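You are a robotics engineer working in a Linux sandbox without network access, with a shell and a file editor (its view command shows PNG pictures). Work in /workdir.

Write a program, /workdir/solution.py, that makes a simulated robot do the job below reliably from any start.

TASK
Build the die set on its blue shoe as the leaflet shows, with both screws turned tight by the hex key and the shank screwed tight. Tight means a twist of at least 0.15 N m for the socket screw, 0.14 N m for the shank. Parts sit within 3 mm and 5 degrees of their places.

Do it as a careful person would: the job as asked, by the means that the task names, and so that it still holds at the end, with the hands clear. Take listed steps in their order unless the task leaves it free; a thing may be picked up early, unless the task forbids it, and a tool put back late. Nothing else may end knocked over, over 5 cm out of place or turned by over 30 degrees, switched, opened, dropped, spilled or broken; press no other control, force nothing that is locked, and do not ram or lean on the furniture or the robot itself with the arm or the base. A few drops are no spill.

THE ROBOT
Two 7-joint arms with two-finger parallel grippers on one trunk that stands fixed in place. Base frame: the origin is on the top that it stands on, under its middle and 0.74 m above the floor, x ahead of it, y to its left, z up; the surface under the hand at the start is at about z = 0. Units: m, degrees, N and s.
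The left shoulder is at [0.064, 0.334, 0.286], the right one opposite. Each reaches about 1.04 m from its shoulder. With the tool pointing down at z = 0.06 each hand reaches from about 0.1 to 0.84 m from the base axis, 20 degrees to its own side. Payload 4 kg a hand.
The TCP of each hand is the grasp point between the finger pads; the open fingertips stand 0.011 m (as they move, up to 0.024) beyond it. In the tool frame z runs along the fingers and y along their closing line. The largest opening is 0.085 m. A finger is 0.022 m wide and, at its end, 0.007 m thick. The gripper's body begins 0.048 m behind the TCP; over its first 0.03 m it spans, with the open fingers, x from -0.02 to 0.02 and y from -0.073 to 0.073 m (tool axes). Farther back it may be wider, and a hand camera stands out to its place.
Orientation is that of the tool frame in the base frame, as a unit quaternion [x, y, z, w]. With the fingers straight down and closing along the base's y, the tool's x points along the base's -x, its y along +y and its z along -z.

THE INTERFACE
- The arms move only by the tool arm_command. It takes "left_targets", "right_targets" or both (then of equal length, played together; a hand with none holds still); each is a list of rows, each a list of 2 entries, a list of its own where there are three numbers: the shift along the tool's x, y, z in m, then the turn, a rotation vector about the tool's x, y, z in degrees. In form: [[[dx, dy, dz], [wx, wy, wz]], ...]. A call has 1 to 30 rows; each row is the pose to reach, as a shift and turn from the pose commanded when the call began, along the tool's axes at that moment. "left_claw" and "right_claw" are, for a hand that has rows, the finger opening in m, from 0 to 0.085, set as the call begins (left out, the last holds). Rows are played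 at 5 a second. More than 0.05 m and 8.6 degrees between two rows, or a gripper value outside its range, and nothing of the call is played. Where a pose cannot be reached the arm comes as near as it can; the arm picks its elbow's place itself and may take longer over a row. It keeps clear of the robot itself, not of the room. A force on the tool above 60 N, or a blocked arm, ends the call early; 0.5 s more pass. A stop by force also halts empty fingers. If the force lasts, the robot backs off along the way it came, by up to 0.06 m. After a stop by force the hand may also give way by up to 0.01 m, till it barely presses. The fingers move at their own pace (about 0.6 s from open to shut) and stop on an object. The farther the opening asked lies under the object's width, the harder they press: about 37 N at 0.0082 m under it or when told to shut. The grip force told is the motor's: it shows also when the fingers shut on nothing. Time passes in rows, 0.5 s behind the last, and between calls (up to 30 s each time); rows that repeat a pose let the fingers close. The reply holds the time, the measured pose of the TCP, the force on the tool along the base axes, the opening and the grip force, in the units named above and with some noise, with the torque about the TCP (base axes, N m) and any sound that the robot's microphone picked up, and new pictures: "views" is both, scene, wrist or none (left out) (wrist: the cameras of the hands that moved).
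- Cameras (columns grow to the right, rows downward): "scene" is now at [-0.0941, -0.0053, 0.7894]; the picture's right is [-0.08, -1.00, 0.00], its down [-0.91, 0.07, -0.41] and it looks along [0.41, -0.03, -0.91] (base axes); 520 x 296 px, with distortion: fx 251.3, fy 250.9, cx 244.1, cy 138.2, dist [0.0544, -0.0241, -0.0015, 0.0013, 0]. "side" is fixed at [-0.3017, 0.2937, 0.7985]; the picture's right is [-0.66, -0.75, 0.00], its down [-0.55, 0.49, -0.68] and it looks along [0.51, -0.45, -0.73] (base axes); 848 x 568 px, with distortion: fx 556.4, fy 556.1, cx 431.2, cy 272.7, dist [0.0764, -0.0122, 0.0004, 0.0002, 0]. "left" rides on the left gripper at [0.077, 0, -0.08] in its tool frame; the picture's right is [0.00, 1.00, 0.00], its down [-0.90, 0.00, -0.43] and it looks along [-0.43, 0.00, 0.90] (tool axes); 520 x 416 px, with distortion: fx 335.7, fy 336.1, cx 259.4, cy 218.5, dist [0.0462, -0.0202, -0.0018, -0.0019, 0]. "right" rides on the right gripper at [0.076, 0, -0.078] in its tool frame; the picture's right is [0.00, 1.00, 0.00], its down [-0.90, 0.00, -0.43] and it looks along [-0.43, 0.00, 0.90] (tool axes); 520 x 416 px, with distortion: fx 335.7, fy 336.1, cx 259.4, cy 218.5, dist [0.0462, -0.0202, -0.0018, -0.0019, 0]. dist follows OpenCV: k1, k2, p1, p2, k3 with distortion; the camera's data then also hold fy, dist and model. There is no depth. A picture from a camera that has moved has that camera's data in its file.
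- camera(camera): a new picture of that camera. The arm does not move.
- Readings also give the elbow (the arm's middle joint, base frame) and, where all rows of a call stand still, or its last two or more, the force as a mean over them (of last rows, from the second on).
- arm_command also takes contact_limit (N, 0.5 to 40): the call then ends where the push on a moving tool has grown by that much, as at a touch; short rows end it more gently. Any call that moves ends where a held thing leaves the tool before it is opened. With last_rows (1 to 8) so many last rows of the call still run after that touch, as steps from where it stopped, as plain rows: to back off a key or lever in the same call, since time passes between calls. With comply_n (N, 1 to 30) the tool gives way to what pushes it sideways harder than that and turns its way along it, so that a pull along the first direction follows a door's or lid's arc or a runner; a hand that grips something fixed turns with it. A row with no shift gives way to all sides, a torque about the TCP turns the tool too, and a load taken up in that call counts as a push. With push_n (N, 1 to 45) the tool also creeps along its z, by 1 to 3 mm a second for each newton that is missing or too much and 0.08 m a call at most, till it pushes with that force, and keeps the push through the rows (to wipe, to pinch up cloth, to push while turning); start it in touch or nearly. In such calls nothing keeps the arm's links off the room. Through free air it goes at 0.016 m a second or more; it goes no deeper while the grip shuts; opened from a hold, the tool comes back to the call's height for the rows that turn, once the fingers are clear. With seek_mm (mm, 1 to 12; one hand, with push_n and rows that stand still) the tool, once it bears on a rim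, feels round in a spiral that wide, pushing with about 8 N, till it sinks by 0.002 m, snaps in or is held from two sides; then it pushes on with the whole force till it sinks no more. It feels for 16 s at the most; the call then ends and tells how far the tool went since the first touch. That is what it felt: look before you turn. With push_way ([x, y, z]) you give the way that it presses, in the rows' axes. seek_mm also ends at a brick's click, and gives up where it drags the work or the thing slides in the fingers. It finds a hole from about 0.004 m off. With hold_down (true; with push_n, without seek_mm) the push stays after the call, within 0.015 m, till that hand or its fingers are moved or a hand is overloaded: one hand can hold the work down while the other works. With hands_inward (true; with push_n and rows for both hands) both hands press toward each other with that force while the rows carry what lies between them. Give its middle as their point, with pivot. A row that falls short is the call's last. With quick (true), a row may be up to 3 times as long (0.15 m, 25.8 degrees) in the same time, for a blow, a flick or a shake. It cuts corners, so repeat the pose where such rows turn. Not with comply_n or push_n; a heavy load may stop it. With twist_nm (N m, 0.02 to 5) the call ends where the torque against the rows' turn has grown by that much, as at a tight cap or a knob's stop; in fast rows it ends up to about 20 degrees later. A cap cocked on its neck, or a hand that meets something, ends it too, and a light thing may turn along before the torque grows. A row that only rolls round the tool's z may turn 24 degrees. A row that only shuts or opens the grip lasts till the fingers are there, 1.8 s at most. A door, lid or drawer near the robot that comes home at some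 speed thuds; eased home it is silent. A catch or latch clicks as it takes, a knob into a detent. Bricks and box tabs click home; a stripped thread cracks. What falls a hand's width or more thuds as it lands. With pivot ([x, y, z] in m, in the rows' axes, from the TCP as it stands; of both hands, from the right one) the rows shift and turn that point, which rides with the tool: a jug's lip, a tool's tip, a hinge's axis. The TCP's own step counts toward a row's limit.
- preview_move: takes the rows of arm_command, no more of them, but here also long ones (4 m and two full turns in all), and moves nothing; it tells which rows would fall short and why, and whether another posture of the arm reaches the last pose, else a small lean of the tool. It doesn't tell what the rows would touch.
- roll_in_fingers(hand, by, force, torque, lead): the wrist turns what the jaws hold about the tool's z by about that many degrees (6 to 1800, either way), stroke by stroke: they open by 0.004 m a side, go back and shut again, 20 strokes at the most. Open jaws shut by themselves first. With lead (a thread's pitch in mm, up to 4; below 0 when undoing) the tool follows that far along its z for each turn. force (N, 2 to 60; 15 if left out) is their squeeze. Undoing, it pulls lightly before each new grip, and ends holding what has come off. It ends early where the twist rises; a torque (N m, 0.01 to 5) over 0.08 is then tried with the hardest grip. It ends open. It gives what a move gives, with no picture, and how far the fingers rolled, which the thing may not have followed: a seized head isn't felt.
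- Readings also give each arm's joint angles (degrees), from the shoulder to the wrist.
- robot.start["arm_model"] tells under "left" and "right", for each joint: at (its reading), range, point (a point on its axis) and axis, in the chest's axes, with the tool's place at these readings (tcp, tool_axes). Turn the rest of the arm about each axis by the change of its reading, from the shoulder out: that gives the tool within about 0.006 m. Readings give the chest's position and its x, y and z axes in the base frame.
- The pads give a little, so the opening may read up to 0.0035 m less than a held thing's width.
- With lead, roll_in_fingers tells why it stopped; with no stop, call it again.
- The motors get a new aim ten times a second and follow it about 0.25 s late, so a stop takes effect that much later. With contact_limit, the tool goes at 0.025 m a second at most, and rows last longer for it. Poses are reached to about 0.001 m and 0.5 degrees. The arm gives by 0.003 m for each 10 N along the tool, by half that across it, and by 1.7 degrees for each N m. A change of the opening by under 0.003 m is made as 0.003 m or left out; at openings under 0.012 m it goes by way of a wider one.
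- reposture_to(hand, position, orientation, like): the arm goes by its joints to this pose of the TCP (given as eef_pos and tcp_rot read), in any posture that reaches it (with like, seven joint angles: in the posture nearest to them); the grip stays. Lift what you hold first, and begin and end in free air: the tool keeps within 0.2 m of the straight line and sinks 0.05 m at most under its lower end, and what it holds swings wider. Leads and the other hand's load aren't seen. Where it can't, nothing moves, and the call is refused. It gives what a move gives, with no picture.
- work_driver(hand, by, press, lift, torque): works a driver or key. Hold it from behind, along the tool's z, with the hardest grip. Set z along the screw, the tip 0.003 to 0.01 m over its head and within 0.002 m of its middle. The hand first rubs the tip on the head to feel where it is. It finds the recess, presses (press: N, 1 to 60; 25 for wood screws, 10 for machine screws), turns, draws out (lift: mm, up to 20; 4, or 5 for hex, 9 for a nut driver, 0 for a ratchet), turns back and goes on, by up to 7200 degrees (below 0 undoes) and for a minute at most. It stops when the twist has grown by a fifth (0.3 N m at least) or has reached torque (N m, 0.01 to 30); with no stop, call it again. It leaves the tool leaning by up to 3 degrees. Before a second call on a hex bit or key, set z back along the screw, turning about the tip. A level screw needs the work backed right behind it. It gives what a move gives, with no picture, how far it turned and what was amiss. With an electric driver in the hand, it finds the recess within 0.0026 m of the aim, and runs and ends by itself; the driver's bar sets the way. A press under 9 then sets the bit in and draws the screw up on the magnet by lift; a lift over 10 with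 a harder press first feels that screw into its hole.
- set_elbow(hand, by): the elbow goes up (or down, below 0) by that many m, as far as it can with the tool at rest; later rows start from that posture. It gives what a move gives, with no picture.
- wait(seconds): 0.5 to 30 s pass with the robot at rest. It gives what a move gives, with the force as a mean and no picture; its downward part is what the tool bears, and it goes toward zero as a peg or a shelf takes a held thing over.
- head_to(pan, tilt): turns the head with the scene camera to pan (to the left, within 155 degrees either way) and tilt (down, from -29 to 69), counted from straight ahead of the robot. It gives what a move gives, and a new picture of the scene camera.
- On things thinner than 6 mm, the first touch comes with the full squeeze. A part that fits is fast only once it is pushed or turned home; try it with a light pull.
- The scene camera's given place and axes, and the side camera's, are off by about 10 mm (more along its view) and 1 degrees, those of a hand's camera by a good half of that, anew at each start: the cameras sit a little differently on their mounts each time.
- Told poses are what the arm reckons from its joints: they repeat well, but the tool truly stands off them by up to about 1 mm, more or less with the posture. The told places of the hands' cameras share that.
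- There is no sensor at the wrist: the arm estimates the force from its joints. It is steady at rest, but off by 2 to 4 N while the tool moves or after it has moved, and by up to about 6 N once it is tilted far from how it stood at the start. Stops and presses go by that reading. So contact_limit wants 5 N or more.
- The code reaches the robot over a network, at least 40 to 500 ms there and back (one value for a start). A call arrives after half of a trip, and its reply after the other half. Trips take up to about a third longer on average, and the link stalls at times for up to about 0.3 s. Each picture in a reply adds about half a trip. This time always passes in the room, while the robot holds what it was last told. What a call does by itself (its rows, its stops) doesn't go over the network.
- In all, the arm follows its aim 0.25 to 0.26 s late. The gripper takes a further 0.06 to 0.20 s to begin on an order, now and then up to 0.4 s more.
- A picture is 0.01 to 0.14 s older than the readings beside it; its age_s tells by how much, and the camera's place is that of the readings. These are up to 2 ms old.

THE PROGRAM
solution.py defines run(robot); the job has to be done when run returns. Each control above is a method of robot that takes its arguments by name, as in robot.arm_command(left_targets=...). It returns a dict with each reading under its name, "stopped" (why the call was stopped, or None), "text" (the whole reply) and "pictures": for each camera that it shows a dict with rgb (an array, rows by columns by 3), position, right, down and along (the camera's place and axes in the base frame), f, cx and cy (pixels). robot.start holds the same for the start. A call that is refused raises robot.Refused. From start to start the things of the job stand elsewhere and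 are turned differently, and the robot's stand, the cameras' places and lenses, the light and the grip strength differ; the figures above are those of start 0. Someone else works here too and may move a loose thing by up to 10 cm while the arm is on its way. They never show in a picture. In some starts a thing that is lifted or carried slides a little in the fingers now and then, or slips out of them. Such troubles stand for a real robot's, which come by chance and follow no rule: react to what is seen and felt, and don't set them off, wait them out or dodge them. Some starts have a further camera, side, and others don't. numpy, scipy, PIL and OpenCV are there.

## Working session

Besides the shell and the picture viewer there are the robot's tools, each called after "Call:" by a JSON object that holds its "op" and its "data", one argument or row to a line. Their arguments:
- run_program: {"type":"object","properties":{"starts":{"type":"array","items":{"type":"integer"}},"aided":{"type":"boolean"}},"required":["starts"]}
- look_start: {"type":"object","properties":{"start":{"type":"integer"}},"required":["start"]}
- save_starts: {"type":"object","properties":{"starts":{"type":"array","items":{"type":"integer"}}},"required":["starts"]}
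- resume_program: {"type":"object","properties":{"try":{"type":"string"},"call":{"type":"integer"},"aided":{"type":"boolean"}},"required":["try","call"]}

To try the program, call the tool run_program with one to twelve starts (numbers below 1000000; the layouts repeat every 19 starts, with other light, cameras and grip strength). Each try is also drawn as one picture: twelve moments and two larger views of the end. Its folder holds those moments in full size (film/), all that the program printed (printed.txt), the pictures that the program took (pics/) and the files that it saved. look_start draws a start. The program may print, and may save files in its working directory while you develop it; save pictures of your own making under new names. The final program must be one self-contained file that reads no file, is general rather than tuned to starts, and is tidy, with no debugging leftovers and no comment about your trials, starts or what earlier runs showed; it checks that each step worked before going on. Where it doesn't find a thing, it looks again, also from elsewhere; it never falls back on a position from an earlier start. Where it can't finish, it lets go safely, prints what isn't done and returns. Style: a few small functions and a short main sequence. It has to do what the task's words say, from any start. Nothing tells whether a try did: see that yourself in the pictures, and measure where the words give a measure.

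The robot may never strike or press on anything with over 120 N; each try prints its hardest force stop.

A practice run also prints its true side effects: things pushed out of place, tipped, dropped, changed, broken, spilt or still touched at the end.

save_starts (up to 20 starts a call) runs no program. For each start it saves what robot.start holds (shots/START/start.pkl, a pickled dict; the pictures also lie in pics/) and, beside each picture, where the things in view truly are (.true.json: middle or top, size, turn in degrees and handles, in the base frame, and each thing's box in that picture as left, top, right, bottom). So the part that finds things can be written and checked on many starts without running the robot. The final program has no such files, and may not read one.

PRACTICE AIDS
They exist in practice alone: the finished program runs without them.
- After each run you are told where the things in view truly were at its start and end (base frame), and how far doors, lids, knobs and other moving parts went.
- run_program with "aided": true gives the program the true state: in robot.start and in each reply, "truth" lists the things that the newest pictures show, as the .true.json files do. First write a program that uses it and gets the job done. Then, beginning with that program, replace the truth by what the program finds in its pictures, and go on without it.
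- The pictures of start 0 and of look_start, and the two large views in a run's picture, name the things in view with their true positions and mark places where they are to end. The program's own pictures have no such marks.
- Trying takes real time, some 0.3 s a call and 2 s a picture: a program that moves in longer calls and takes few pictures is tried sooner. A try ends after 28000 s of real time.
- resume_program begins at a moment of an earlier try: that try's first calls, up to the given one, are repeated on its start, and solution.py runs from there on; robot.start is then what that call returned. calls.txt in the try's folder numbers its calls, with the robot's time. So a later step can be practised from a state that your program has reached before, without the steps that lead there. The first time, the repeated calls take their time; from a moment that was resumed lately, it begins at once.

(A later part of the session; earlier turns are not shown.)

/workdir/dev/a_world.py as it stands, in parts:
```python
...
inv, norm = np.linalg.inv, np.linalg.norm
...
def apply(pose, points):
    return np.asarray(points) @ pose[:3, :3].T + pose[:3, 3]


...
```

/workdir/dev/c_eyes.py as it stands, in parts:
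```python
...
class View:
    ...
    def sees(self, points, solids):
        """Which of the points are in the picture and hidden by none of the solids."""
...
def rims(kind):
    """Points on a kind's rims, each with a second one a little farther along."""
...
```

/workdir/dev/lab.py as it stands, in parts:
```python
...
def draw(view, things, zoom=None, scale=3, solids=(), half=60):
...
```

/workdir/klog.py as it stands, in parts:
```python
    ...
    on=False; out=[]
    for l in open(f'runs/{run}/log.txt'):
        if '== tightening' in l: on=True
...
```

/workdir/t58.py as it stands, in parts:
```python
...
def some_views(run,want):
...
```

```bash
cd /workdir; cat dev/e_build.py; cat dev/wrap.py dev/extra.py build.py
```

```text
# ---------------------------------------------------------------- building the die

STROKE, PRESS, SCREW_TWIST, SHANK_TWIST = 248, 7, 0.33, 0.3
SEATED_SCREW = 0.01


def sits(bench, arm, thing):
    """Whether a part is seen in its place, from where the hand is or else from above."""
    yaw = heading(thing.middle - arm.shoulder)
    for pose in [arm.pose] + [downward(thing.middle + UP * 0.12, yaw + spin) for spin in (0, 90, -90)]:
        seen = Thing(thing.kind, thing.pose)
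        if (bench.try_to_go(arm, pose) and shows([bench.view(arm.name)], [seen], bench.solids(thing))
                and norm(seen.middle - thing.middle) < (0.0016 if thing.kind == "screw" else 0.003)):
            return True
    return False


def fit_part(bench, kind, place, entry, free=0.0):
    """Puts a part's foot at a place on the shoe. It meets its guide at the height entry, and is let go
    from free above its place (mm)."""
    depth, free = (entry - place[2]) * MM, free * MM
    above = shift(z=free) @ bench.die[0].pose @ shift(*np.array(place) * MM)
    goals = [above @ turn(z=yaw) for yaw in range(0, 360, KINDS[kind].symmetry or 20)]
    plan = fetch(bench, kind, goals, depth - free + HOVER)
    arm = plan.arm
    goal = bring(bench, arm, [plan.goal] + easiest(arm, goals), depth - free + HOVER)
    seat, firm = inv(bench.die[0].pose) @ shift(z=-free) @ goal, arm.pose[2, 2] < -0.8
    if not any(sink(arm, line_up(bench, arm, seat, depth), depth, free, firm, attempt) for attempt in range(4)):
        raise Trouble(f"the {kind} does not go in")
    let_go(arm, max(depth, LIFT))
    bench.die.append(Thing(kind, bench.die[0].pose @ seat))
    if kind != "bush" and not sits(bench, arm, bench.die[-1]):
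        bench.die.pop()
        raise Trouble(f"the {kind} is not in its place")


def reach_over(bench, place, opening):
    """Brings a hand, pointing down, to just over a place on the die; tells the arm and its pose at that place."""
    for arm in sorted(bench.arms, key=lambda arm: arm is not bench.working):
        bench.use(arm)
        arm.fingers(opening)
        poses = [downward(apply(bench.die[0].pose, place), yaw) for yaw in range(0, 360, 30)]
        for pose in sorted(poses, key=lambda pose: awkwardness(arm, pose)):
            before = bench.die[0].pose
            if (room(arm, shift(z=0.004) @ pose, LIFT, opening, bench.obstacles(arm)) > 0.002
                    and bench.try_to_go(arm, shift(z=LIFT) @ pose)):
                if not shows([bench.view(arm.name)], bench.die, bench.solids(*bench.die)):
                    raise Trouble("the shoe is not where it was")
                return arm, bench.die[0].pose @ inv(before) @ pose
    raise Trouble("the die cannot be reached")


def press_bush(bench):
    """Presses the bush flush with the die block, with the shut fingertips."""
    arm, flush = reach_over(bench, UP * (0.036 + fingertip(0)), 0)
    arm.move(shift(z=0.022) @ flush)
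    arm.feel(shift(z=-0.002) @ flush, 10, 0.003)
    arm.push(45)
    arm.push(5, 4)
    if arm.pose[2, 3] > flush[2, 3] + 0.0015:
        raise Trouble("the bush does not go home")
    arm.move(shift(z=LIFT) @ arm.pose)


def slant(arm):
    """By how many degrees the load's axis is off the fingers'."""
    return np.degrees(np.arccos(min(-arm.grip[2, 2], 1)))


def aim_key(bench, head):
    """Brings the key over a screw's head (a pose in the shoe's frame), wound back for a stroke, and tells where the
    head is. A key that has tilted or crept far in the fingers is taken anew from its stand."""
    for _ in range(6):
        pose = bench.die[0].pose @ head
        if not bench.working.load:
            pick_up_key(bench)
            fetch(bench, "hex key", [pose @ turn(z=yaw) for yaw in range(0, 360, 20)], HOVER + 0.005)
        arm = bench.working
        goal = line_up_key(bench, arm, head @ turn(z=STROKE / 2 - arm.polar(pose @ inv(arm.grip))[5]))
        if slant(arm) < 15 and norm(apply(arm.grip, UP * arm.hold) - UP * 0.004) < 0.009:
            return goal
        stow_key(bench, arm)
    raise Trouble("the hex key does not stay straight in the fingers")


def straighten_key(arm):
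    """Swings the hand, with an eased grip, about the key's handle till it is in line with the key, which the screw
    holds by its tip."""
    handle = apply(arm.grip, UP * arm.hold)
    grip = shift(*handle) @ swing(arm.grip[:3, 2], -UP) @ shift(*-handle) @ arm.grip
    arm.move(shift(z=0.0015) @ arm.pose)
    arm.fingers(arm.opening - 0.001)
    arm.move(arm.load.pose @ inv(grip), step=0.0002)
    arm.grip = grip
    arm.fingers(0)


def turn_key(arm, goal, screw):
    """Sets the key on a screw's head and, if it has not missed that, makes one stroke under a light press.
    Tells whether the screw was felt to be tight."""
    def sunk():
        return SEATED_SCREW + screw.height - arm.load.pose[2, 3]

    arm.move(shift(z=0.004) @ goal @ inv(arm.grip), step=0.005)
    arm.push(PRESS, 14)
    if sunk() > 0.0065:
        return False
    tip = shift(z=arm.load.pose[2, 3] - goal[2, 3]) @ goal
    rows = arm.rows([tip @ turn(z=-angle) @ inv(arm.grip) for angle in np.linspace(0, STROKE, 31)[1:]])
    stopped = arm.command(rows, push_n=PRESS, twist_nm=SCREW_TWIST)
    tight = "torque" in stopped and 0.002 < sunk() < 0.0065 and slant(arm) < 6
    if slant(arm) > 4 and sunk() < 0.0065:
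        straighten_key(arm)
    return tight


def drive(bench, screw):
    """Turns a screw with the key till it has twice stopped by its twist. A stroke is a little over four sixths
    of a turn, so that the key drops into the socket again early in the next."""
    head, stops = inv(bench.die[0].pose) @ shift(*screw.pose[:3, 3] + UP * screw.height), 0
    for stroke in range(28):
        goal, arm = aim_key(bench, head @ scatter(stroke - 16)), bench.working
        stops += turn_key(arm, goal, screw)
        arm.move(shift(z=goal[2, 3] + HOVER - arm.load.pose[2, 3]) @ arm.pose, step=0.01)
        if stops == 2:
            screw.pose = shift(z=SEATED_SCREW - screw.pose[2, 3]) @ screw.pose
            return
    raise Trouble("a screw does not come tight")


def tighten_screws(bench):
    for screw in [thing for thing in bench.die if thing.kind == "screw"]:
        if screw.pose[2, 3] > SEATED_SCREW + 0.001:
            drive(bench, screw)
    if bench.working.load:
        stow_key(bench, bench.working)
    bench.dismiss_idle()
    pick_up_key(bench)


def screw_on_shank(bench):
    arm, pick = reach_over(bench, UP * (0.117 + fingertip(0.02)), 0.02 + PLAY)
    close_on(arm, pick, 0.02, "shank")
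    arm.push(4, 4)
    replies = (arm.read(arm.robot.roll_in_fingers(hand=arm.name, by=1440, force=20, torque=SHANK_TWIST, lead=2))
               for _ in range(4))
    if not any("rose to the torque" in reply["text"] for reply in replies):
        raise Trouble("the shank does not come tight")
    arm.move(shift(z=LIFT) @ arm.pose, step=0.02)
    bench.die[-1].pose = shift(z=0.083 - bench.die[-1].pose[2, 3]) @ bench.die[-1].pose
    if not sits(bench, arm, bench.die[-1]):
        raise Trouble("the shank is not in its place")


STEPS = {
    "die block": (fit_part, "die block", (0, 0, 20), 42),
    "bush": (fit_part, "bush", (0, 0, 20), 36, 13.5),
    "pressing the bush": (press_bush,),
    "stripper plate": (fit_part, "stripper plate", (0, 0, 36), 42),
    "first screw": (fit_part, "screw", (*TAPPED[0], 17), 48, 11),
    "second screw": (fit_part, "screw", (*TAPPED[1], 17), 48, 11),
    "tightening the screws": (tighten_screws,),
    "thin pillar": (fit_part, "thin pillar", (-56, 0, 3), 20),
    "thick pillar": (fit_part, "thick pillar", (56, 0, 3), 20),
    "first spring": (fit_part, "spring", (-56, 0, 20), 103),
    "second spring": (fit_part, "spring", (56, 0, 20), 103),
    "top plate": (fit_part, "top plate", (0, 0, 70), 103),
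    "punch": (fit_part, "punch", (0, 0, 44), 90.5, 6),
    "shank": (fit_part, "shank", (0, 0, 88), 96.5),
    "screwing the shank tight": (screw_on_shank,),
}


def free_hand(bench):
    """Backs the working hand out upward, and sets down what it still holds."""
    arm = bench.working
    load, arm.load = arm.load, None
    if load:
        arm.fingers(0)
    if not load or arm.opening < 0.003:
        return let_go(arm, max(0.15 - arm.pose[2, 3], 0.01))
    arm.load = load
    arm.move(shift(z=max(0.115 - arm.load.pose[2, 3], 0.005)) @ arm.pose, step=0.015)
    if arm.load.kind == "hex key":
        return stow_key(bench, arm)
    goals = [goal for tilt in arm.load.shape.rests for poses in open_places(bench, arm.load, tilt)
             for goal in easiest(arm, poses)]
    set_down(bench, arm, bring(bench, arm, goals, LIFT))


def carry_out(bench, name):
    """Does a step; after a mishap frees the hand, looks the bench over and tries again."""
    action, *details = STEPS[name]
    for attempt in range(7):
        for arm in bench.arms:
            arm.retries = attempt
        try:
            if attempt:
                free_hand(bench)
                survey(bench)
            return action(bench, *details)
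        except (Trouble, bench.robot.Refused) as trouble:
            reason = trouble
    raise Trouble(reason)


def withdraw(bench):
    try:
        free_hand(bench)
        bench.dismiss_idle()
        bench.go(bench.working, bench.working.home)
    except (Trouble, bench.robot.Refused) as trouble:
        print(f"The hand could not be withdrawn: {trouble}.")


def run(robot):
    bench, left = Bench(robot), list(STEPS)
    try:
        find_bearings(bench)
        spread_arms(bench)
        find_leaflet(bench)
        survey(bench)
        while left:
            carry_out(bench, left[0])
            left.pop(0)
    except (Trouble, robot.Refused) as trouble:
        print(f"Stopped because {trouble}. Not done: {', '.join(left)}.")
    withdraw(bench)
# ================================================================ development wrapper (not part of the final file)
import pickle as _pk, time as _time, traceback as _tb, re as _re
np.set_printoptions(precision=1, suppress=True, linewidth=200)
_NAMES = {'die shoe': 'shoe', 'die bush': 'bush', 'die spring': 'spring', 'socket screw': 'screw'}
_S = dict(n=0, t=0.0, truth=[], bench=None, recs=[], quiet=False)
def P(*a): print(f"[{_S['n']} {_S['t']:.0f}s]", *a, file=open('log.txt', 'a'))
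def _special(text):
    return ' | '.join(l for l in text.split('\n') if l.strip() and not _re.match(r'^(time_s|left_|right_|left joints|right joints|chest |head pan|truth|\s|New picture|Picture)', l))[:420]
class _Robot:
    def __init__(s, robot): s.r = robot; s.start = robot.start; s.Refused = robot.Refused
    def __getattr__(s, name):
        f = getattr(s.r, name)
        def call(**k):
            try: r = f(**k)
            except Exception as e:
                _S['n'] += 1; P('REFUSED', name, str(e)[:300]); raise
            _S['n'] += 1; _S['t'] = r.get('time_s', _S['t'])
            if r.get('pictures') and 'truth' in r: _S['truth'] = r['truth']
            opts = {a: b for a, b in k.items() if 'targets' not in a and a != 'push_way'}
            hand = k.get('hand') or ('left' if 'left_targets' in k else 'right')
            if name == 'preview_move':
                if 'fall short' in r['text']: P('preview:', r['text'][:200].replace('\n', ' '))
            elif name not in ('camera', 'set_elbow', 'head_to') and (r.get('stopped') or set(opts) - {hand + '_claw'} or opts.get(hand + '_claw') == 0 or 'sound' in r['text'].lower()):
                b = _S['bench']; a = b.arms[hand == 'right']; ld = ''
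                if a.load:
                    p = shift(*r[hand + '_eef_pos']); p[:3, :3] = Rotation.from_quat(r[hand + '_tcp_rot']).as_matrix()
                    q = inv(b.die[0].pose) @ p @ a.grip; ld = f"load {q[:3, 3] * 1000} tilt {np.degrees(np.arccos(min(q[2, 2], 1))):.1f}"
                P(' ', name[:8], hand[0], ' '.join(f'{x[:7]}={y}' for x, y in opts.items() if x != 'hand'), f"z={r[hand + '_eef_pos'][2] * 1000:.1f} F={np.array(r[hand + '_force'])}{f" T={r[hand + '_torque'][2]:.2f}" if 'twist_nm' in k else ''} w={r[hand + '_grip_width'] * 1000:.1f}", ld, _special(r['text']))
            return r
        return call
def _err(thing):
    c = [t for t in _S['truth'] if _NAMES.get(t['name'], t['name']) == thing.kind]
    if not c: return ''
    t = min(c, key=lambda t: norm(thing.middle - t['centre']))
    return f"err {(thing.middle - t['centre']) * 1000} tilt {t['tilt']}" + (f" yaw {(heading(thing.pose[:, 0]) - t['yaw'] + 90) % 180 - 90:.1f}" if thing.shape.symmetry else '')
def _state(b): return dict(die=[(t.kind, t.pose) for t in b.die], loose=[(t.kind, t.pose) for t in b.loose], fixed=[tuple(s) for s in b.fixed], racks={k: [tuple(s) for s in v] for k, v in b.racks.items()}, frame=b.frame, stand=b.stand, working=b.arms.index(b.working),
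                           arms=[dict(home=a.home, mount=a.mount, grip=a.grip, hold=a.hold, pose=a.pose, elbow=a.elbow, opening=a.opening, load=(a.load.kind, a.load.pose) if a.load else None) for a in b.arms], n=_S['n'], truth=_S['truth'])
def _restore(b, st):
    b.die = [Thing(*t) for t in st['die']]; b.loose = [Thing(k, p @ turn(z=90 * (abs(p[2, 0]) > 0.5))) for k, p in st['loose']]; b.fixed = [Solid(*s) for s in st['fixed']]
    b.racks = {k: [Solid(*s) for s in v] for k, v in st['racks'].items()}; b.frame = st['frame']; b.stand = st.get('stand') if 'hold' in st['arms'][0] else None; b.working = b.arms[st['working']]
    for a, d in zip(b.arms, st['arms']):
        a.home, a.mount, a.grip, a.pose, a.elbow, a.opening = d['home'], d['mount'], d['grip'], d['pose'], d['elbow'], d['opening']
        a.hold = d.get('hold')
        a.load = None if d['load'] is None else b.loose.pop(d['load']) if isinstance(d['load'], int) else Thing(*d['load'])
def _patch(name, after=None, before=None):
    f = globals()[name]
    def g(*a, **k):
        if before: before(*a, **k)
        t0 = _time.process_time(); r = f(*a, **k); _S['cpu'] = _time.process_time() - t0
        if after: after(r, *a, **k)
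        return r
    globals()[name] = g
_init = Bench.__init__
def _binit(s, robot): _init(s, robot); _S['bench'] = s
Bench.__init__ = _binit
_view = Bench.view
def _bview(s, camera, picture=None):
    v = _view(s, camera, picture)
    _pk.dump((_S['n'], camera, _tb.extract_stack()[-2].name, _state(s)), open('views.pkl', 'ab')); return v
Bench.view = _bview
def _tinit(s, text): Exception.__init__(s, text); P('TROUBLE', text)
Trouble.__init__ = _tinit
def _before_step(b, name):
    _pk.dump(_state(b), open(f"state_{name.replace(' ', '_')}.pkl", 'wb')); P('==', name)
    if name == STOP_AT: raise SystemExit
_patch('carry_out', before=_before_step)
_patch('take_stock', lambda r, b, v: P('stock: missing', r, len(v), 'views', f"{_S['cpu']:.0f}s", '; '.join(f"{t.kind} {t.middle[:2] * 1000}" + ('' if t.upright else ' L') for t in b.die[:1] + b.loose)))
_patch('choose', lambda p, b, t, *a: P(' choose', t.kind, f"{_S['cpu']:.1f}s", p and f"{p.arm.name} w {p.grasp.width * 1000:.0f} bother {p.grasp.bother} pitch {np.degrees(np.arcsin(p.grasp.pick[2, 0])):.0f} spin {p.arm.polar(p.grasp.pick)[5]:.0f} -> pitch {np.degrees(np.arcsin((p.goal @ inv(p.grasp.grip))[2, 0])):.0f} spin {p.arm.polar(p.goal @ inv(p.grasp.grip))[5]:.0f}"))
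exec(EXTRA)
_run = run
def run(robot):
    try:
        if RESUME:
            st = _pk.load(open(f"/workdir/runs/{RESUME[0]}/state_{RESUME[1].replace(' ', '_')}.pkl", 'rb')); _S['n'] = st['n']
            first = _pk.load(open(f"/workdir/runs/{RESUME[0]}/start.pkl", 'rb')); _pk.dump(first, open('start.pkl', 'wb'))
            r = _Robot(robot); r.start = first; b = Bench(r); _restore(b, st)
            names = list(STEPS)
            for name in names[names.index(RESUME[1]):]: carry_out(b, name)
            withdraw(b)
        else:
            _pk.dump(dict(robot.start), open('start.pkl', 'wb'))
            _run(_Robot(robot))
        P('END')
    except SystemExit:
        P('EXIT')
    except Exception:
        P(_tb.format_exc()); print('CRASH', _tb.format_exc()[-300:])
_refine = refine
def refine(*a):
    _S['edges'] = _S.get('edges', [0])[-1:] + [_refine(*a)]; return _S['edges'][-1]
_shows = shows
def shows(views, things, solids):
    p0 = things[0].pose; ok = _shows(views, things, solids); d = inv(p0) @ things[0].pose
    if len(views) == 1 or not ok: P('  shows' if ok else '  NOT SHOWN', _tb.extract_stack()[-2].name, things[0].kind, f"edge {np.array(_S['edges']) * 100} moved {d[:2, 3] * 1000} {rotvec(d)[2]:.1f}", _err(things[0]))
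    return ok
_fit = fit
def fit(*a):
    _S['fits'] = _S.get('fits', [0])[-1:] + [_fit(*a)]; return _S['fits'][-1]
_cg = check_grip
def check_grip(arm, views):
    e0 = _err(arm.load); g = arm.grip; _cg(arm, views); d = arm.grip @ inv(g)
    P('  grip', e0, f"fits {np.array(_S['fits']) * 100}", '' if np.allclose(g, arm.grip) else f"CORRECTED foot {(arm.grip - g)[:3, 3] * 1000} {rotvec(d)} -> {_err(arm.load)}", f"tip {arm.grip[:3, 3] * 1000} lean {np.degrees(np.arccos(min(-arm.grip[2, 2], 1))):.1f}" if arm.load.kind == 'hex key' else '')
_patch('spread_arms', lambda r, b: P('spread', [np.round(a.joints) for a in b.arms]))
_si = Bench.send_idle
def _send(s, goals): _si(s, goals); P('  idle at', s.idle.name, s.idle.polar(s.idle.pose) * [1, 1000, 1000, 1, 1, 1], f'slack {s.idle.slack(s.idle.pose):.0f}')
Bench.send_idle = _send
"""python3 build.py final | dev [stop=STEP] [resume=RUN:STEP]"""
import sys, glob, pickle
core='\n\n\n'.join(open(p).read().strip() for p in sorted(glob.glob('dev/[a-e]_*.py')))+'\n'
if sys.argv[1]=='final': open('solution.py','w').write(core)
else:
    o=dict(a.split('=',1) for a in sys.argv[2:]); res=tuple(o['resume'].split(':')) if 'resume' in o else None
    open('solution.py','w').write(core+f"\n\nSTOP_AT={o.get('stop')!r}\nRESUME={res!r}\nEXTRA={open('dev/extra.py').read()!r}\n"+open('dev/wrap.py').read())
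    if res: print('call',pickle.load(open(f"runs/{res[0]}/state_{res[1].replace(' ','_')}.pkl",'rb'))['n'])
compile(open('solution.py').read(),'solution.py','exec')
```

```bash
cd /workdir; cat plan_test.py; cat dev/lab.py; cat t58.py; cat dev/fake.py
```

```text
"""runs the whole program on a kinematic fake with true places, to check the planning"""
exec(open('dev/lab.py').read())
import fake, tools_truth, traceback
class F(fake.Fake):
    def arm_command(s,**k):
        b=s.bench
        for a in b.arms:
            if k.get(a.name+'_claw')==0 and s.want: k[a.name+'_claw']=s.want; s.want=None
        h='left' if 'left_targets' in k else 'right'
        if k.get(h+'_claw')==0 and len(b.die)==13: k[h+'_claw']=0.02
        if k.get('push_n')==PRESS and 'twist_nm' not in k: k[h+'_targets']=[[[0,0,0.016],[0,0,0]]]
        r=super().arm_command(**k)
        if 'twist_nm' in k: r['stopped']='torque'
        return r
    def roll_in_fingers(s,**k): return dict(s.r,text='rose to the torque')
    def reposture_to(s,**k): return dict(s.r)
    def head_to(s,**k): return {'pictures':s.start['pictures']}
_take=take
def take(bench,thing,plan):
    bench.robot.want=plan.grasp.width; g=plan.grasp; OUT.append(f"{thing.kind[:7]} {plan.arm.name[0]}{np.degrees(np.arcsin(g.pick[2, 0])):.0f}>{np.degrees(np.arcsin((plan.goal @ inv(g.grip))[2, 0])):.0f}"+(f'b{g.bother}' if g.bother else '')+(lambda r:f' r{r*1000:.1f}' if r<0.007 else '')(room(plan.arm,g.pick,LIFT,plan.opening,bench.obstacles(plan.arm,thing)))); return _take(bench,thing,plan)
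shows=lambda *a: True
check_grip=lambda *a: None
class FV:
    def carry(s,m): pass
_si=Bench.send_idle
def _send(s,g):
    _si(s,g); p=s.idle.pose; OUT.append('home' if len(g)==1 else f'POST {s.idle.name[0]} pitch {np.degrees(np.arcsin(p[2,0])):.0f} d {norm(p[:3,3]-apply(s.die[0].pose,UP*0.1)):.2f} slack {s.idle.slack(p):.0f}')
Bench.send_idle=_send
calibrate=lambda v: np.zeros(6)
refine0=refine
def find_leaflet(b):
    lf=[t for t in b.robot.start['truth'] if t['name']=='leaflet'][0]
    b.leaflet=Thing('leaflet',shift(*lf['centre'][:2])@turn(z=lf['yaw'])@shift(0,-0.03))
    globals()["refine"]=globals()["fit_leaflet"]=lambda *a:0.3
    Bench.view=lambda s,c,p=None:FV()
def take_stock(b,views):
    OUT.append(f'{len(views)} views')
    if b.die: return []
    T=[Thing(k,p@turn(z=90*(abs(p[2,0])>0.5))) for k,p in pickle.load(open(f'shots/{n}/seen.pkl','rb'))] if n<12 else true_things(b.robot.start['truth']); b.die=[t for t in T if t.kind=='shoe']; b.loose=[t for t in T if t.kind not in('shoe','leaflet')]
    for t in b.loose:
        if t.kind in RACKS: b.racks[t.kind]=placed(shift(*t.pose[:2, 3]) @ turn(*rotvec(b.frame)), RACKS[t.kind])
    return []
_I=Bench.__init__; _V=Bench.view
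def I(s,r): _I(s,r); r.bench=s
Bench.__init__=I
def T(s,t):
    if sum('TROUBLE' in o for o in OUT)>1: raise KeyError
    Exception.__init__(s,t); OUT.append('TROUBLE '+str(t)+' @'+'/'.join(f'{f.name}:{f.lineno}' for f in traceback.extract_stack()[-4:-1]))
Trouble.__init__=T
for n in map(int,sys.argv[1:]):
    OUT=[]; Bench.view=_V; refine=refine0
    r=F(n); r.want=None; t0=time.time()
    try: run(r)
    except KeyError: pass
    except Exception: traceback.print_exc()
    print(n,f'{time.time()-t0:.0f}s {r.n} rows',', '.join(OUT),flush=True)
"""offline harness: loads the dev parts into one namespace and the survey data"""
import sys, pickle, os, glob, time, json
sys.path[:0]=['/workdir','/workdir/dev']
for part in sorted(glob.glob('/workdir/dev/[a-e]_*.py')): exec(compile(open(part).read(), part, 'exec'))
np.set_printoptions(precision=3, suppress=True, linewidth=200)
NAMES={'die shoe':'shoe','die bush':'bush','die spring':'spring','socket screw':'screw'}
def true_things(truth):
    out=[]
    for t in truth:
        k=NAMES.get(t['name'],t['name'])
        if k not in KINDS or any(o.kind==k and norm(o.middle[:2]-t['centre'][:2])<0.005 for o in out): continue
        lev={'thin pillar':0.006,'thick pillar':0.006,'hex key':0.005}.get(k,0)
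        out.append(resting(k,t['centre'],t['yaw']+(270 if t['tilt'] else 0),t['tilt'],lev))
    if not any(o.kind=='shoe' for o in out):
        t=[t for t in truth if t['name']=='thin pillar'][0]
        out.append(Thing('shoe',shift(*t['centre'][:2])@turn(z=t['yaw'])@shift(-0.159,0.03)))
    return out
class R0:
    def __init__(s,start): s.start=start
def survey_data(n, run='009'):
    log,truth,start=pickle.load(open(f'/workdir/runs/{run}_start{n}/log.pkl','rb'))
    arms=[Arm(R0(start),h) for h in('left','right')]
    for a in arms: a.opening=0.085
    views={'left':[],'right':[],'scene':[]}
    for name,tag,pic,pose,state in log:
        v=View(pic,[s for a,(p,e) in zip(arms,state) for s in a.solids(p,e)],camera_pose(pic)); v.tag=tag; v.tool=pose; v.name=name; views[name].append(v)
    f=f'/workdir/runs/{run}_start{n}/mount.pkl'
    if not os.path.exists(f): pickle.dump({h:calibrate(views[h]) for h in('left','right')},open(f,'wb'))
    mounts=pickle.load(open(f,'rb'))
    for h in mounts:
        for v in views[h]: v.correct(mounts[h])
    return views,true_things(truth),truth,start,mounts
def draw(view, things, zoom=None, scale=3, solids=(), half=60):
    im=view.rgb[...,::-1].copy(); o=np.zeros(2)
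    if zoom is not None:
        c=view.pixels(zoom); o=np.round(c-half); im=cv2.getRectSubPix(im,(2*half+1,2*half+1),tuple(map(float,o+half)))
    im=cv2.resize(im,None,fx=scale,fy=scale,interpolation=cv2.INTER_CUBIC)
    for t in things:
        p=contours(t,view.place)[:,0]; p=p[view.sees(p,list(solids)+[s for u in things for s in u.solids])]
        for q in (view.pixels(p)-o+0.5)*scale-0.5:
            x,y=int(round(q[0])),int(round(q[1]))
            if 0<=y<im.shape[0] and 0<=x<im.shape[1]: cv2.circle(im,(x,y),1 if scale>=3 else 0,(0,255,0),-1)
    return im
from mont import mont
def run_views(run):
    """the pictures of a run with the program's state at each"""
    recs=[]; f=open(f'/workdir/runs/{run}/views.pkl','rb')
    while True:
        try: recs.append(pickle.load(f))
        except EOFError: break
    start=pickle.load(open(f'/workdir/runs/{run}/start.pkl','rb'))
    files={c:[p for p in sorted(glob.glob(f'/workdir/runs/{run}/pics/*_{c}.png'),key=lambda p:int(os.path.basename(p).split('_')[0])) if not os.path.basename(p).startswith('000')] for c in('left','right','scene')}
    out=[]
    for n,cam,caller,st in recs:
        if n==0: pic=start['pictures'][cam]; name='000'
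        else:
            p=files[cam].pop(0); pic=json.load(open(p[:-4]+'.json')); pic['rgb']=np.ascontiguousarray(cv2.imread(p)[...,::-1]); name=os.path.basename(p)[:-4]
        b=Bench(R0(start)); restore(b,st); v=b.view(cam,pic); v.name,v.cam,v.caller,v.n,v.bench,v.truth=name,cam,caller,n,b,st['truth']; out.append(v)
    for cam in('left','right'):
        W=[v for v in out if v.cam==cam]
        if not W: continue
        m=W[-1].bench.arms[cam=='right'].mount
        if run<'017' and W[0].caller!='take':
            f=f'/workdir/runs/{run}/mount_{cam}.pkl'
            if not os.path.exists(f): pickle.dump(calibrate(W[:12]),open(f,'wb'))
            m=pickle.load(open(f,'rb'))
        for v in W: v.correct(m)
    return out
exec(open('/workdir/dev/wrap.py').read().split('def _restore')[1].split('def _patch')[0].join(['def restore','']))
def held_view(o):
    """a recorded picture of a load, in the tool's frame"""
    v=View.__new__(View); v.lens,v.rgb,v.frame,v.told=o['lens'],o['rgb'],np.float32(o['frame']),o['camera']
    v.blockers=HAND_BODY+finger_solids(o['opening']); v.correct(o['mount']); return v
from t56 import *
def some_views(run,want):
    R=recs(run); start=pickle.load(open(f'runs/{run}/start.pkl','rb'))
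    files={c:[p for p in sorted(glob.glob(f'runs/{run}/pics/*_{c}.png'),key=lambda p:int(os.path.basename(p).split('_')[0])) if not os.path.basename(p).startswith('000')] for c in('left','right','scene')}
    for n,cam,caller,st in R:
        if n==0: continue
        p=files[cam].pop(0)
        if not want(n,cam,caller,st): continue
        pic=json.load(open(p[:-4]+'.json')); pic['rgb']=np.ascontiguousarray(cv2.imread(p)[...,::-1])
        b=Bench(R0(start)); restore(b,st)
        for a,d in zip(b.arms,R[-1][3]['arms']): a.mount=d['mount']
        v=b.view(cam,pic); v.cam,v.caller,v.n,v.bench,v.truth,v.run=cam,caller,n,b,st['truth'],run
        yield v
if __name__=='__main__':
  out=[]
  for d in sorted(glob.glob('runs/02[012]_start*')):
    run=d[5:]
    def want(n,cam,caller,st):
        a=st['arms'][st['working']]
        return caller=='hover' and a['load'] and not(a['load'][0]=='hex key' and a['hold']>0.1)
    try:
      for v in some_views(run,want):
        a=v.bench.working
        c=[t for t in v.truth if NAMES.get(t['name'],t['name'])==a.load.kind]
        if not c: continue
        t=min(c,key=lambda t:norm(a.load.middle-t['centre']))
        out.append(dict(run=run,n=v.n,kind=a.load.kind,lens=v.lens,rgb=v.rgb,frame=v.frame.astype(np.uint8),camera=a.pose@a.camera,mount=a.mount,pose=a.pose,grip=a.grip,hold=a.hold,opening=a.opening,centre=np.array(t['centre']),tilt=t['tilt'],yaw=t['yaw'],die=[(x.kind,x.pose) for x in v.bench.die]))
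    except Exception as e: print(run,repr(e))
  pickle.dump(out,open('held22.pkl','wb')); print(len(out),Counter(o['kind'] for o in out))
"""kinematic stand-in for the robot, to catch programming errors offline"""
import pickle, numpy as np, copy, sys
from scipy.spatial.transform import Rotation as Rot
sys.path.insert(0,'/workdir')
import tools_truth, os
class Fake:
    class Refused(Exception): pass
    def __init__(s, n):
        s.start=pickle.load(open(f'/workdir/shots/{n}/start.pkl','rb'))
        cwd=os.getcwd(); os.chdir('/workdir'); s.start['truth']=tools_truth.truth(n); os.chdir(cwd)
        s.r=copy.copy(s.start); s.r['stopped']=None; s.n=0; s.elbow=None
    def arm_command(s, **k):
        for h in ('left','right'):
            if f'{h}_targets' in k:
                rows=np.array(k[f'{h}_targets']); s.n+=len(rows)
                p=np.vstack([np.zeros((1,3)),rows[:,0]]); R=Rot.from_rotvec(np.vstack([np.zeros((1,3)),rows[:,1]]),degrees=True)
                assert np.linalg.norm(np.diff(p,axis=0),axis=1).max()<=0.05, np.linalg.norm(np.diff(p,axis=0),axis=1)
                assert np.degrees((R[:-1].inv()*R[1:]).magnitude()).max()<=8.6
                R0=Rot.from_quat(s.r[f'{h}_tcp_rot'])
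                s.r[f'{h}_eef_pos']=np.array(s.r[f'{h}_eef_pos'])+R0.apply(rows[-1,0]); s.r[f'{h}_tcp_rot']=(R0*R[-1]).as_quat()
                if f'{h}_claw' in k: s.r[f'{h}_grip_width']=k[f'{h}_claw']
                if s.elbow: s.r[f'{h}_elbow']=s.elbow(h,s.r)
        return dict(s.r)
    def set_elbow(s, **k): return dict(s.r)
    def preview_move(s, **k): return {'text':'ok'}
    def reposture_to(s, **k): return dict(s.r)
    def camera(s, camera): return {'pictures':s.start['pictures']}
```

```bash
cd /workdir; (timeout 560 python3 plan_test.py 1 > pa.txt 2>&1 &) ; timeout 560 python3 plan_test.py 0 17 5 9 > pb.txt 2>&1; sleep 1; cat pa.txt pb.txt
```

```text
0 35s 2163 rows 24 views, die blo l15>15, bush r0>0, strippe r-15>-15b5.0, screw r-40>46, screw l-10>-10b20.0, screw l-30>56, hex key r0>0, POST l pitch 65 d 0.20 slack 22, home, thin pi l15>15, thick p l15>15, spring l0>-0 r6.1, spring l0>0, top pla l0>0, punch l0>-0, shank l10>10, shank l-40>66, shank l0>0
17 20s 2023 rows 24 views, die blo r0>-0, bush l0>0, strippe r0>0, screw l-20>66, screw l10>10b15.0, screw r-30>56, hex key r0>0, POST l pitch 65 d 0.20 slack 14, home, thin pi r0>0, thick p r0>0, spring r15>15, spring r0>-0, top pla l15>15, punch l0>-0, shank r50>-56, shank r0>0
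5 35s 1970 rows 24 views, die blo l15>15, bush r0>0, strippe r-15>-15 r6.3, screw r-30>56, screw r0>-0b10.0 r1.1, screw r-30>56, hex key r0>0, POST l pitch 65 d 0.20 slack 16, home, thin pi r0>-0, thick p r0>0, spring r15>15, spring r0>-0, top pla l0>-0, punch l0>-0, shank r-30>76, shank l0>-0
9 27s 1955 rows 24 views, die blo r0>0, bush r0>0, strippe r0>0, screw r-30>56, screw r-10>-10b5.0, screw r-20>66, hex key r0>0, POST l pitch 65 d 0.20 slack 18, home, thin pi l0>-0, thick p l0>-0, spring l0>0, spring r0>-0, top pla l0>-0, punch l0>-0, shank l0>-0b5.0, shank l-40>66, shank l0>0
```

```bash
cd /workdir; cat pa.txt; for d in runs/01[7-9]_start* runs/02*_start*; do grep -H -B2 "slipped out" $d/log.txt 2>/dev/null | grep -E "load|slipped" | sed 's/runs\///; s/\/log.txt//' | cut -c1-200; done | grep -A1 "left the tool" | grep -v '^--' | cut -c1-190
```

```text
021_start31-[732 1375s]   arm_comm r  z=198.7 F=[-1.8 -1.8 -0.5] w=0.0 load [67.7  4.  99. ] tilt 0.3 heard: thud | stopped in row 7 (right hand): the held thing left the tool; the commanded
021_start31:[732 1375s] TROUBLE the thin pillar slipped out of the fingers
021_start31-[949 1704s]   arm_comm r  z=112.4 F=[-1.4 -3.6 -0.9] w=0.0 load [-96.1 145.6  62.2] tilt 26.9 stopped in row 18 (right hand): the held thing left the tool; the commanded pose is 
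021_start31:[949 1704s] TROUBLE the shank slipped out of the fingers
021_start34-[102 155s]   arm_comm r  z=66.2 F=[-0.5  1.4  0.4] w=36.3 load [-112.5 -131.6   44.6] tilt 0.3 stopped in row 4 (right hand): the held thing left the tool; the commanded pose is 
021_start34:[102 155s] TROUBLE the die block slipped out of the fingers
021_start34-[969 1605s]   arm_comm r  z=171.9 F=[-0.8  1.6  1. ] w=0.0 load [264.9 107.7  45.9] tilt 0.2 stopped in row 3 (right hand): the held thing left the tool; the commanded pose is no
021_start34:[969 1605s] TROUBLE the hex key slipped out of the fingers
021_start34-[1132 1825s]   arm_comm r  z=149.8 F=[ 1.2  2.3 -1.2] w=0.0 load [204.3  -0.3  50.7] tilt 0.1 stopped in row 5 (right hand): the held thing left the tool; the commanded pose is n
021_start34:[1132 1825s] TROUBLE the thick pillar slipped out of the fingers
021_start34-[1229 1926s]   arm_comm l  z=186.2 F=[-1.7  0.3 -1. ] w=0.0 load [-162.2  -17.7  134.9] tilt 0.3 heard: thud | stopped in row 7 (left hand): the held thing left the tool; the com
021_start34:[1229 1926s] TROUBLE the spring slipped out of the fingers
021_start34-[1360 2086s]   arm_comm r  z=159.3 F=[-0.9  1.9  2.1] w=0.0 load [-252.8   47.3  135.5] tilt 0.7 heard: thud | stopped in row 10 (right hand): the held thing left the tool; the c
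021_start34:[1360 2086s] TROUBLE the top plate slipped out of the fingers
021_start34-[1491 2256s]   arm_comm r  z=71.8 F=[-2.7  2.   1.4] w=0.0 load [-222.2   56.1   68.8] tilt 106.0 stopped in row 4 (right hand): the held thing left the tool; the commanded pose 
021_start34:[1491 2256s] TROUBLE the shank slipped out of the fingers
022_start34-[794 1329s]   arm_comm r  z=99.8 F=[-2.   3.4  3.3] w=0.0 load [-193.2   81.2   84.7] tilt 91.7 stopped in row 4 (right hand): the held thing left the tool; the commanded pose is
022_start34:[794 1329s] TROUBLE the shank slipped out of the fingers
022_start44-[1294 2293s]   arm_comm r  z=97.0 F=[-0.1 -0.4 -0.7] w=0.0 load [-104.7 -119.8   45.1] tilt 0.4 stops so far: 1 | stopped in row 5 (right hand): the held thing left the tool; the
022_start44:[1294 2293s] TROUBLE the spring slipped out of the fingers
022_start44-[1406 2446s]   arm_comm l  z=69.4 F=[ 0.1 -2.4  0.5] w=2.4 load [-72.9 114.9  45.1] tilt 0.2 stops so far: 1 | stopped in row 5 (left hand): the held thing left the tool; the com
022_start44:[1406 2446s] TROUBLE the top plate slipped out of the fingers
022_start44-[1521 2610s]   arm_comm r  z=98.2 F=[ 2.3 -1.2  1.5] w=0.0 load [-110.6  141.8   88.2] tilt 90.9 stops so far: 1 | stopped in row 13 (right hand): the held thing left the tool; t
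022_start44:[1521 2610s] TROUBLE the shank slipped out of the fingers
022_start48-[178 259s]   arm_comm r  z=138.7 F=[-0.9 -0.2  0.6] w=0.0 load [ -1.9   0.8 115.5] tilt 0.1 stopped in row 1 (right hand): the held thing left the tool; the commanded pose is now
022_start48:[178 259s] TROUBLE the stripper plate slipped out of the fingers
022_start49-[725 1230s]   arm_comm l  z=98.3 F=[-0.5  0.4 -0.7] w=0.0 load [-225.3  103.3   44.7] tilt 0.4 stopped in row 4 (left hand): the held thing left the tool; the commanded pose is n
022_start49:[725 1230s] TROUBLE the shank slipped out of the fingers
022_start56-[220 390s]   arm_comm r  z=93.8 F=[-0.2  0.   1.2] w=0.0 load [-127.8  138.7   73.5] tilt 85.7 stopped in row 18 (right hand): the held thing left the tool; the commanded pose is
022_start56:[220 390s] TROUBLE the screw slipped out of the fingers
022_start56-[498 938s]   arm_comm r  z=163.2 F=[ 2.8 -0.3  0.8] w=25.2 load [29.8 -7.  54.6] tilt 11.9 stopped in row 1 (right hand): the held thing left the tool; the commanded pose is now 
022_start56:[498 938s] TROUBLE the hex key slipped out of the fingers
022_start57-[540 1027s]   arm_comm r  z=125.0 F=[ 0.1  1.1 -0.2] w=22.1 load [-21.7  -8.8  14. ] tilt 2.3 stopped in row 2 (right hand): the held thing left the tool; the commanded pose is n
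022_start57:[540 1027s] TROUBLE the hex key slipped out of the fingers
```

```bash
cd /workdir; cat t56.py | head -30; cat mont.py; cat > t64.py <<'E'
from t58 import *
ims=[]
for run,lo,hi in (('022_start48',180,241),('022_start57',566,628)):
    V=list(some_views(run,lambda n,c,k,st: lo<=n<=hi))
    die=V[0].bench.die
    V.sort(key=lambda v:-v.sees(apply(die[0].pose,rims('shoe')[::5,0]),[]).mean()/norm(v.place-die[0].middle)**2)
    print(run,len(V),[t.kind for t in die],[round(norm(v.place-die[0].middle),2) for v in V[:6]])
    ims+=[draw(v,[],die[0].middle,2,half=110) for v in V[:4]]
cv2.imwrite('v/a.png',np.vstack([np.hstack(ims[:4]),np.hstack(ims[4:])]))
E
python3 t64.py; cat pa.txt
```

```text
import sys; sys.path.insert(0,'dev')
from lab import *
def recs(run):
    f=open(f'runs/{run}/views.pkl','rb'); out=[]
    while True:
        try: out.append(pickle.load(f))
        except EOFError: return out
def swivel(arm,pose,elbow):
    w=arm.wrist(pose)-arm.shoulder; w/=norm(w); p=arm.posture(pose)[1]-arm.shoulder; e=elbow-arm.shoulder
    p=p-w*(p@w); e=e-w*(e@w); return np.degrees(np.arctan2(np.cross(p,e)@w,p@e))
if __name__=='__main__':
  rows=[]
  for d in sorted(glob.glob('runs/02[12]_start*')):
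    run=d[5:]; start=pickle.load(open(d+'/start.pkl','rb')); arms=[Arm(R0(start),h) for h in('left','right')]
    for n,cam,caller,st in recs(run):
        if n<5: continue
        a=arms[st['working']]; s=st['arms'][st['working']]
        rows.append((run,n,a.name,caller,swivel(a,s['pose'],s['elbow']),np.round(a.posture(s['pose'])[0]),a.slack(s['pose']),norm(a.posture(s['pose'])[1]-s['elbow'])))
  sw=np.array([r[4] for r in rows]); print(len(sw),np.percentile(abs(sw),[50,75,90,95,99,100]), np.percentile([r[7] for r in rows],[50,75,90,95,99,100]))
  for r in sorted(rows,key=lambda r:-abs(r[4]))[:25]: print(r[:4],round(r[4]),r[5],round(r[6]),round(r[7]*1000))
import cv2,sys,numpy as np
def mont(files,out,cols=3,scale=1.0,rot=False):
    ims=[]
    for f in files:
        a=cv2.imread(f) if isinstance(f,str) else f
        if rot: a=a[::-1,::-1]
        a=cv2.resize(a,None,fx=scale,fy=scale,interpolation=cv2.INTER_CUBIC if scale>1 else cv2.INTER_AREA)
        if isinstance(f,str): cv2.putText(a,f.split('/')[-1][:-4],(3,14),0,0.45,(0,255,255),1)
        ims.append(a)
    h=max(a.shape[0] for a in ims); w=max(a.shape[1] for a in ims)
    rows=(len(ims)+cols-1)//cols
    M=np.zeros((h*rows,w*cols,3),np.uint8)
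    for i,a in enumerate(ims): M[i//cols*h:i//cols*h+a.shape[0],i%cols*w:i%cols*w+a.shape[1]]=a
    cv2.imwrite(out,M)
if __name__=='__main__':
    mont(sys.argv[4:],'v/m.png',int(sys.argv[1]),float(sys.argv[2]),sys.argv[3]=='r')
022_start48 18 ['shoe', 'die block', 'bush'] [np.float64(0.34), np.float64(0.35), np.float64(0.34), np.float64(0.37), np.float64(0.39), np.float64(0.38)]
022_start57 18 ['shoe', 'die block', 'bush', 'stripper plate', 'screw', 'screw'] [np.float64(0.34), np.float64(0.35), np.float64(0.36), np.float64(0.38), np.float64(0.43), np.float64(0.41)]
1 182s 2056 rows 21 views, die blo l0>0, bush l0>0 r6.8, strippe l15>15, screw l0>-0b15.0 r0.8, screw l-30>56, screw l40>40b15.0, screw l-30>56, hex key l0>0, POST r pitch -35 d 0.30 slack 21, home, thin pi l0>-0, thick p l0>0, spring r0>-0, spring l0>0, top pla l0>0, punch l0>-0, shank l0>0, shank l-30>76, shank l0>0
```

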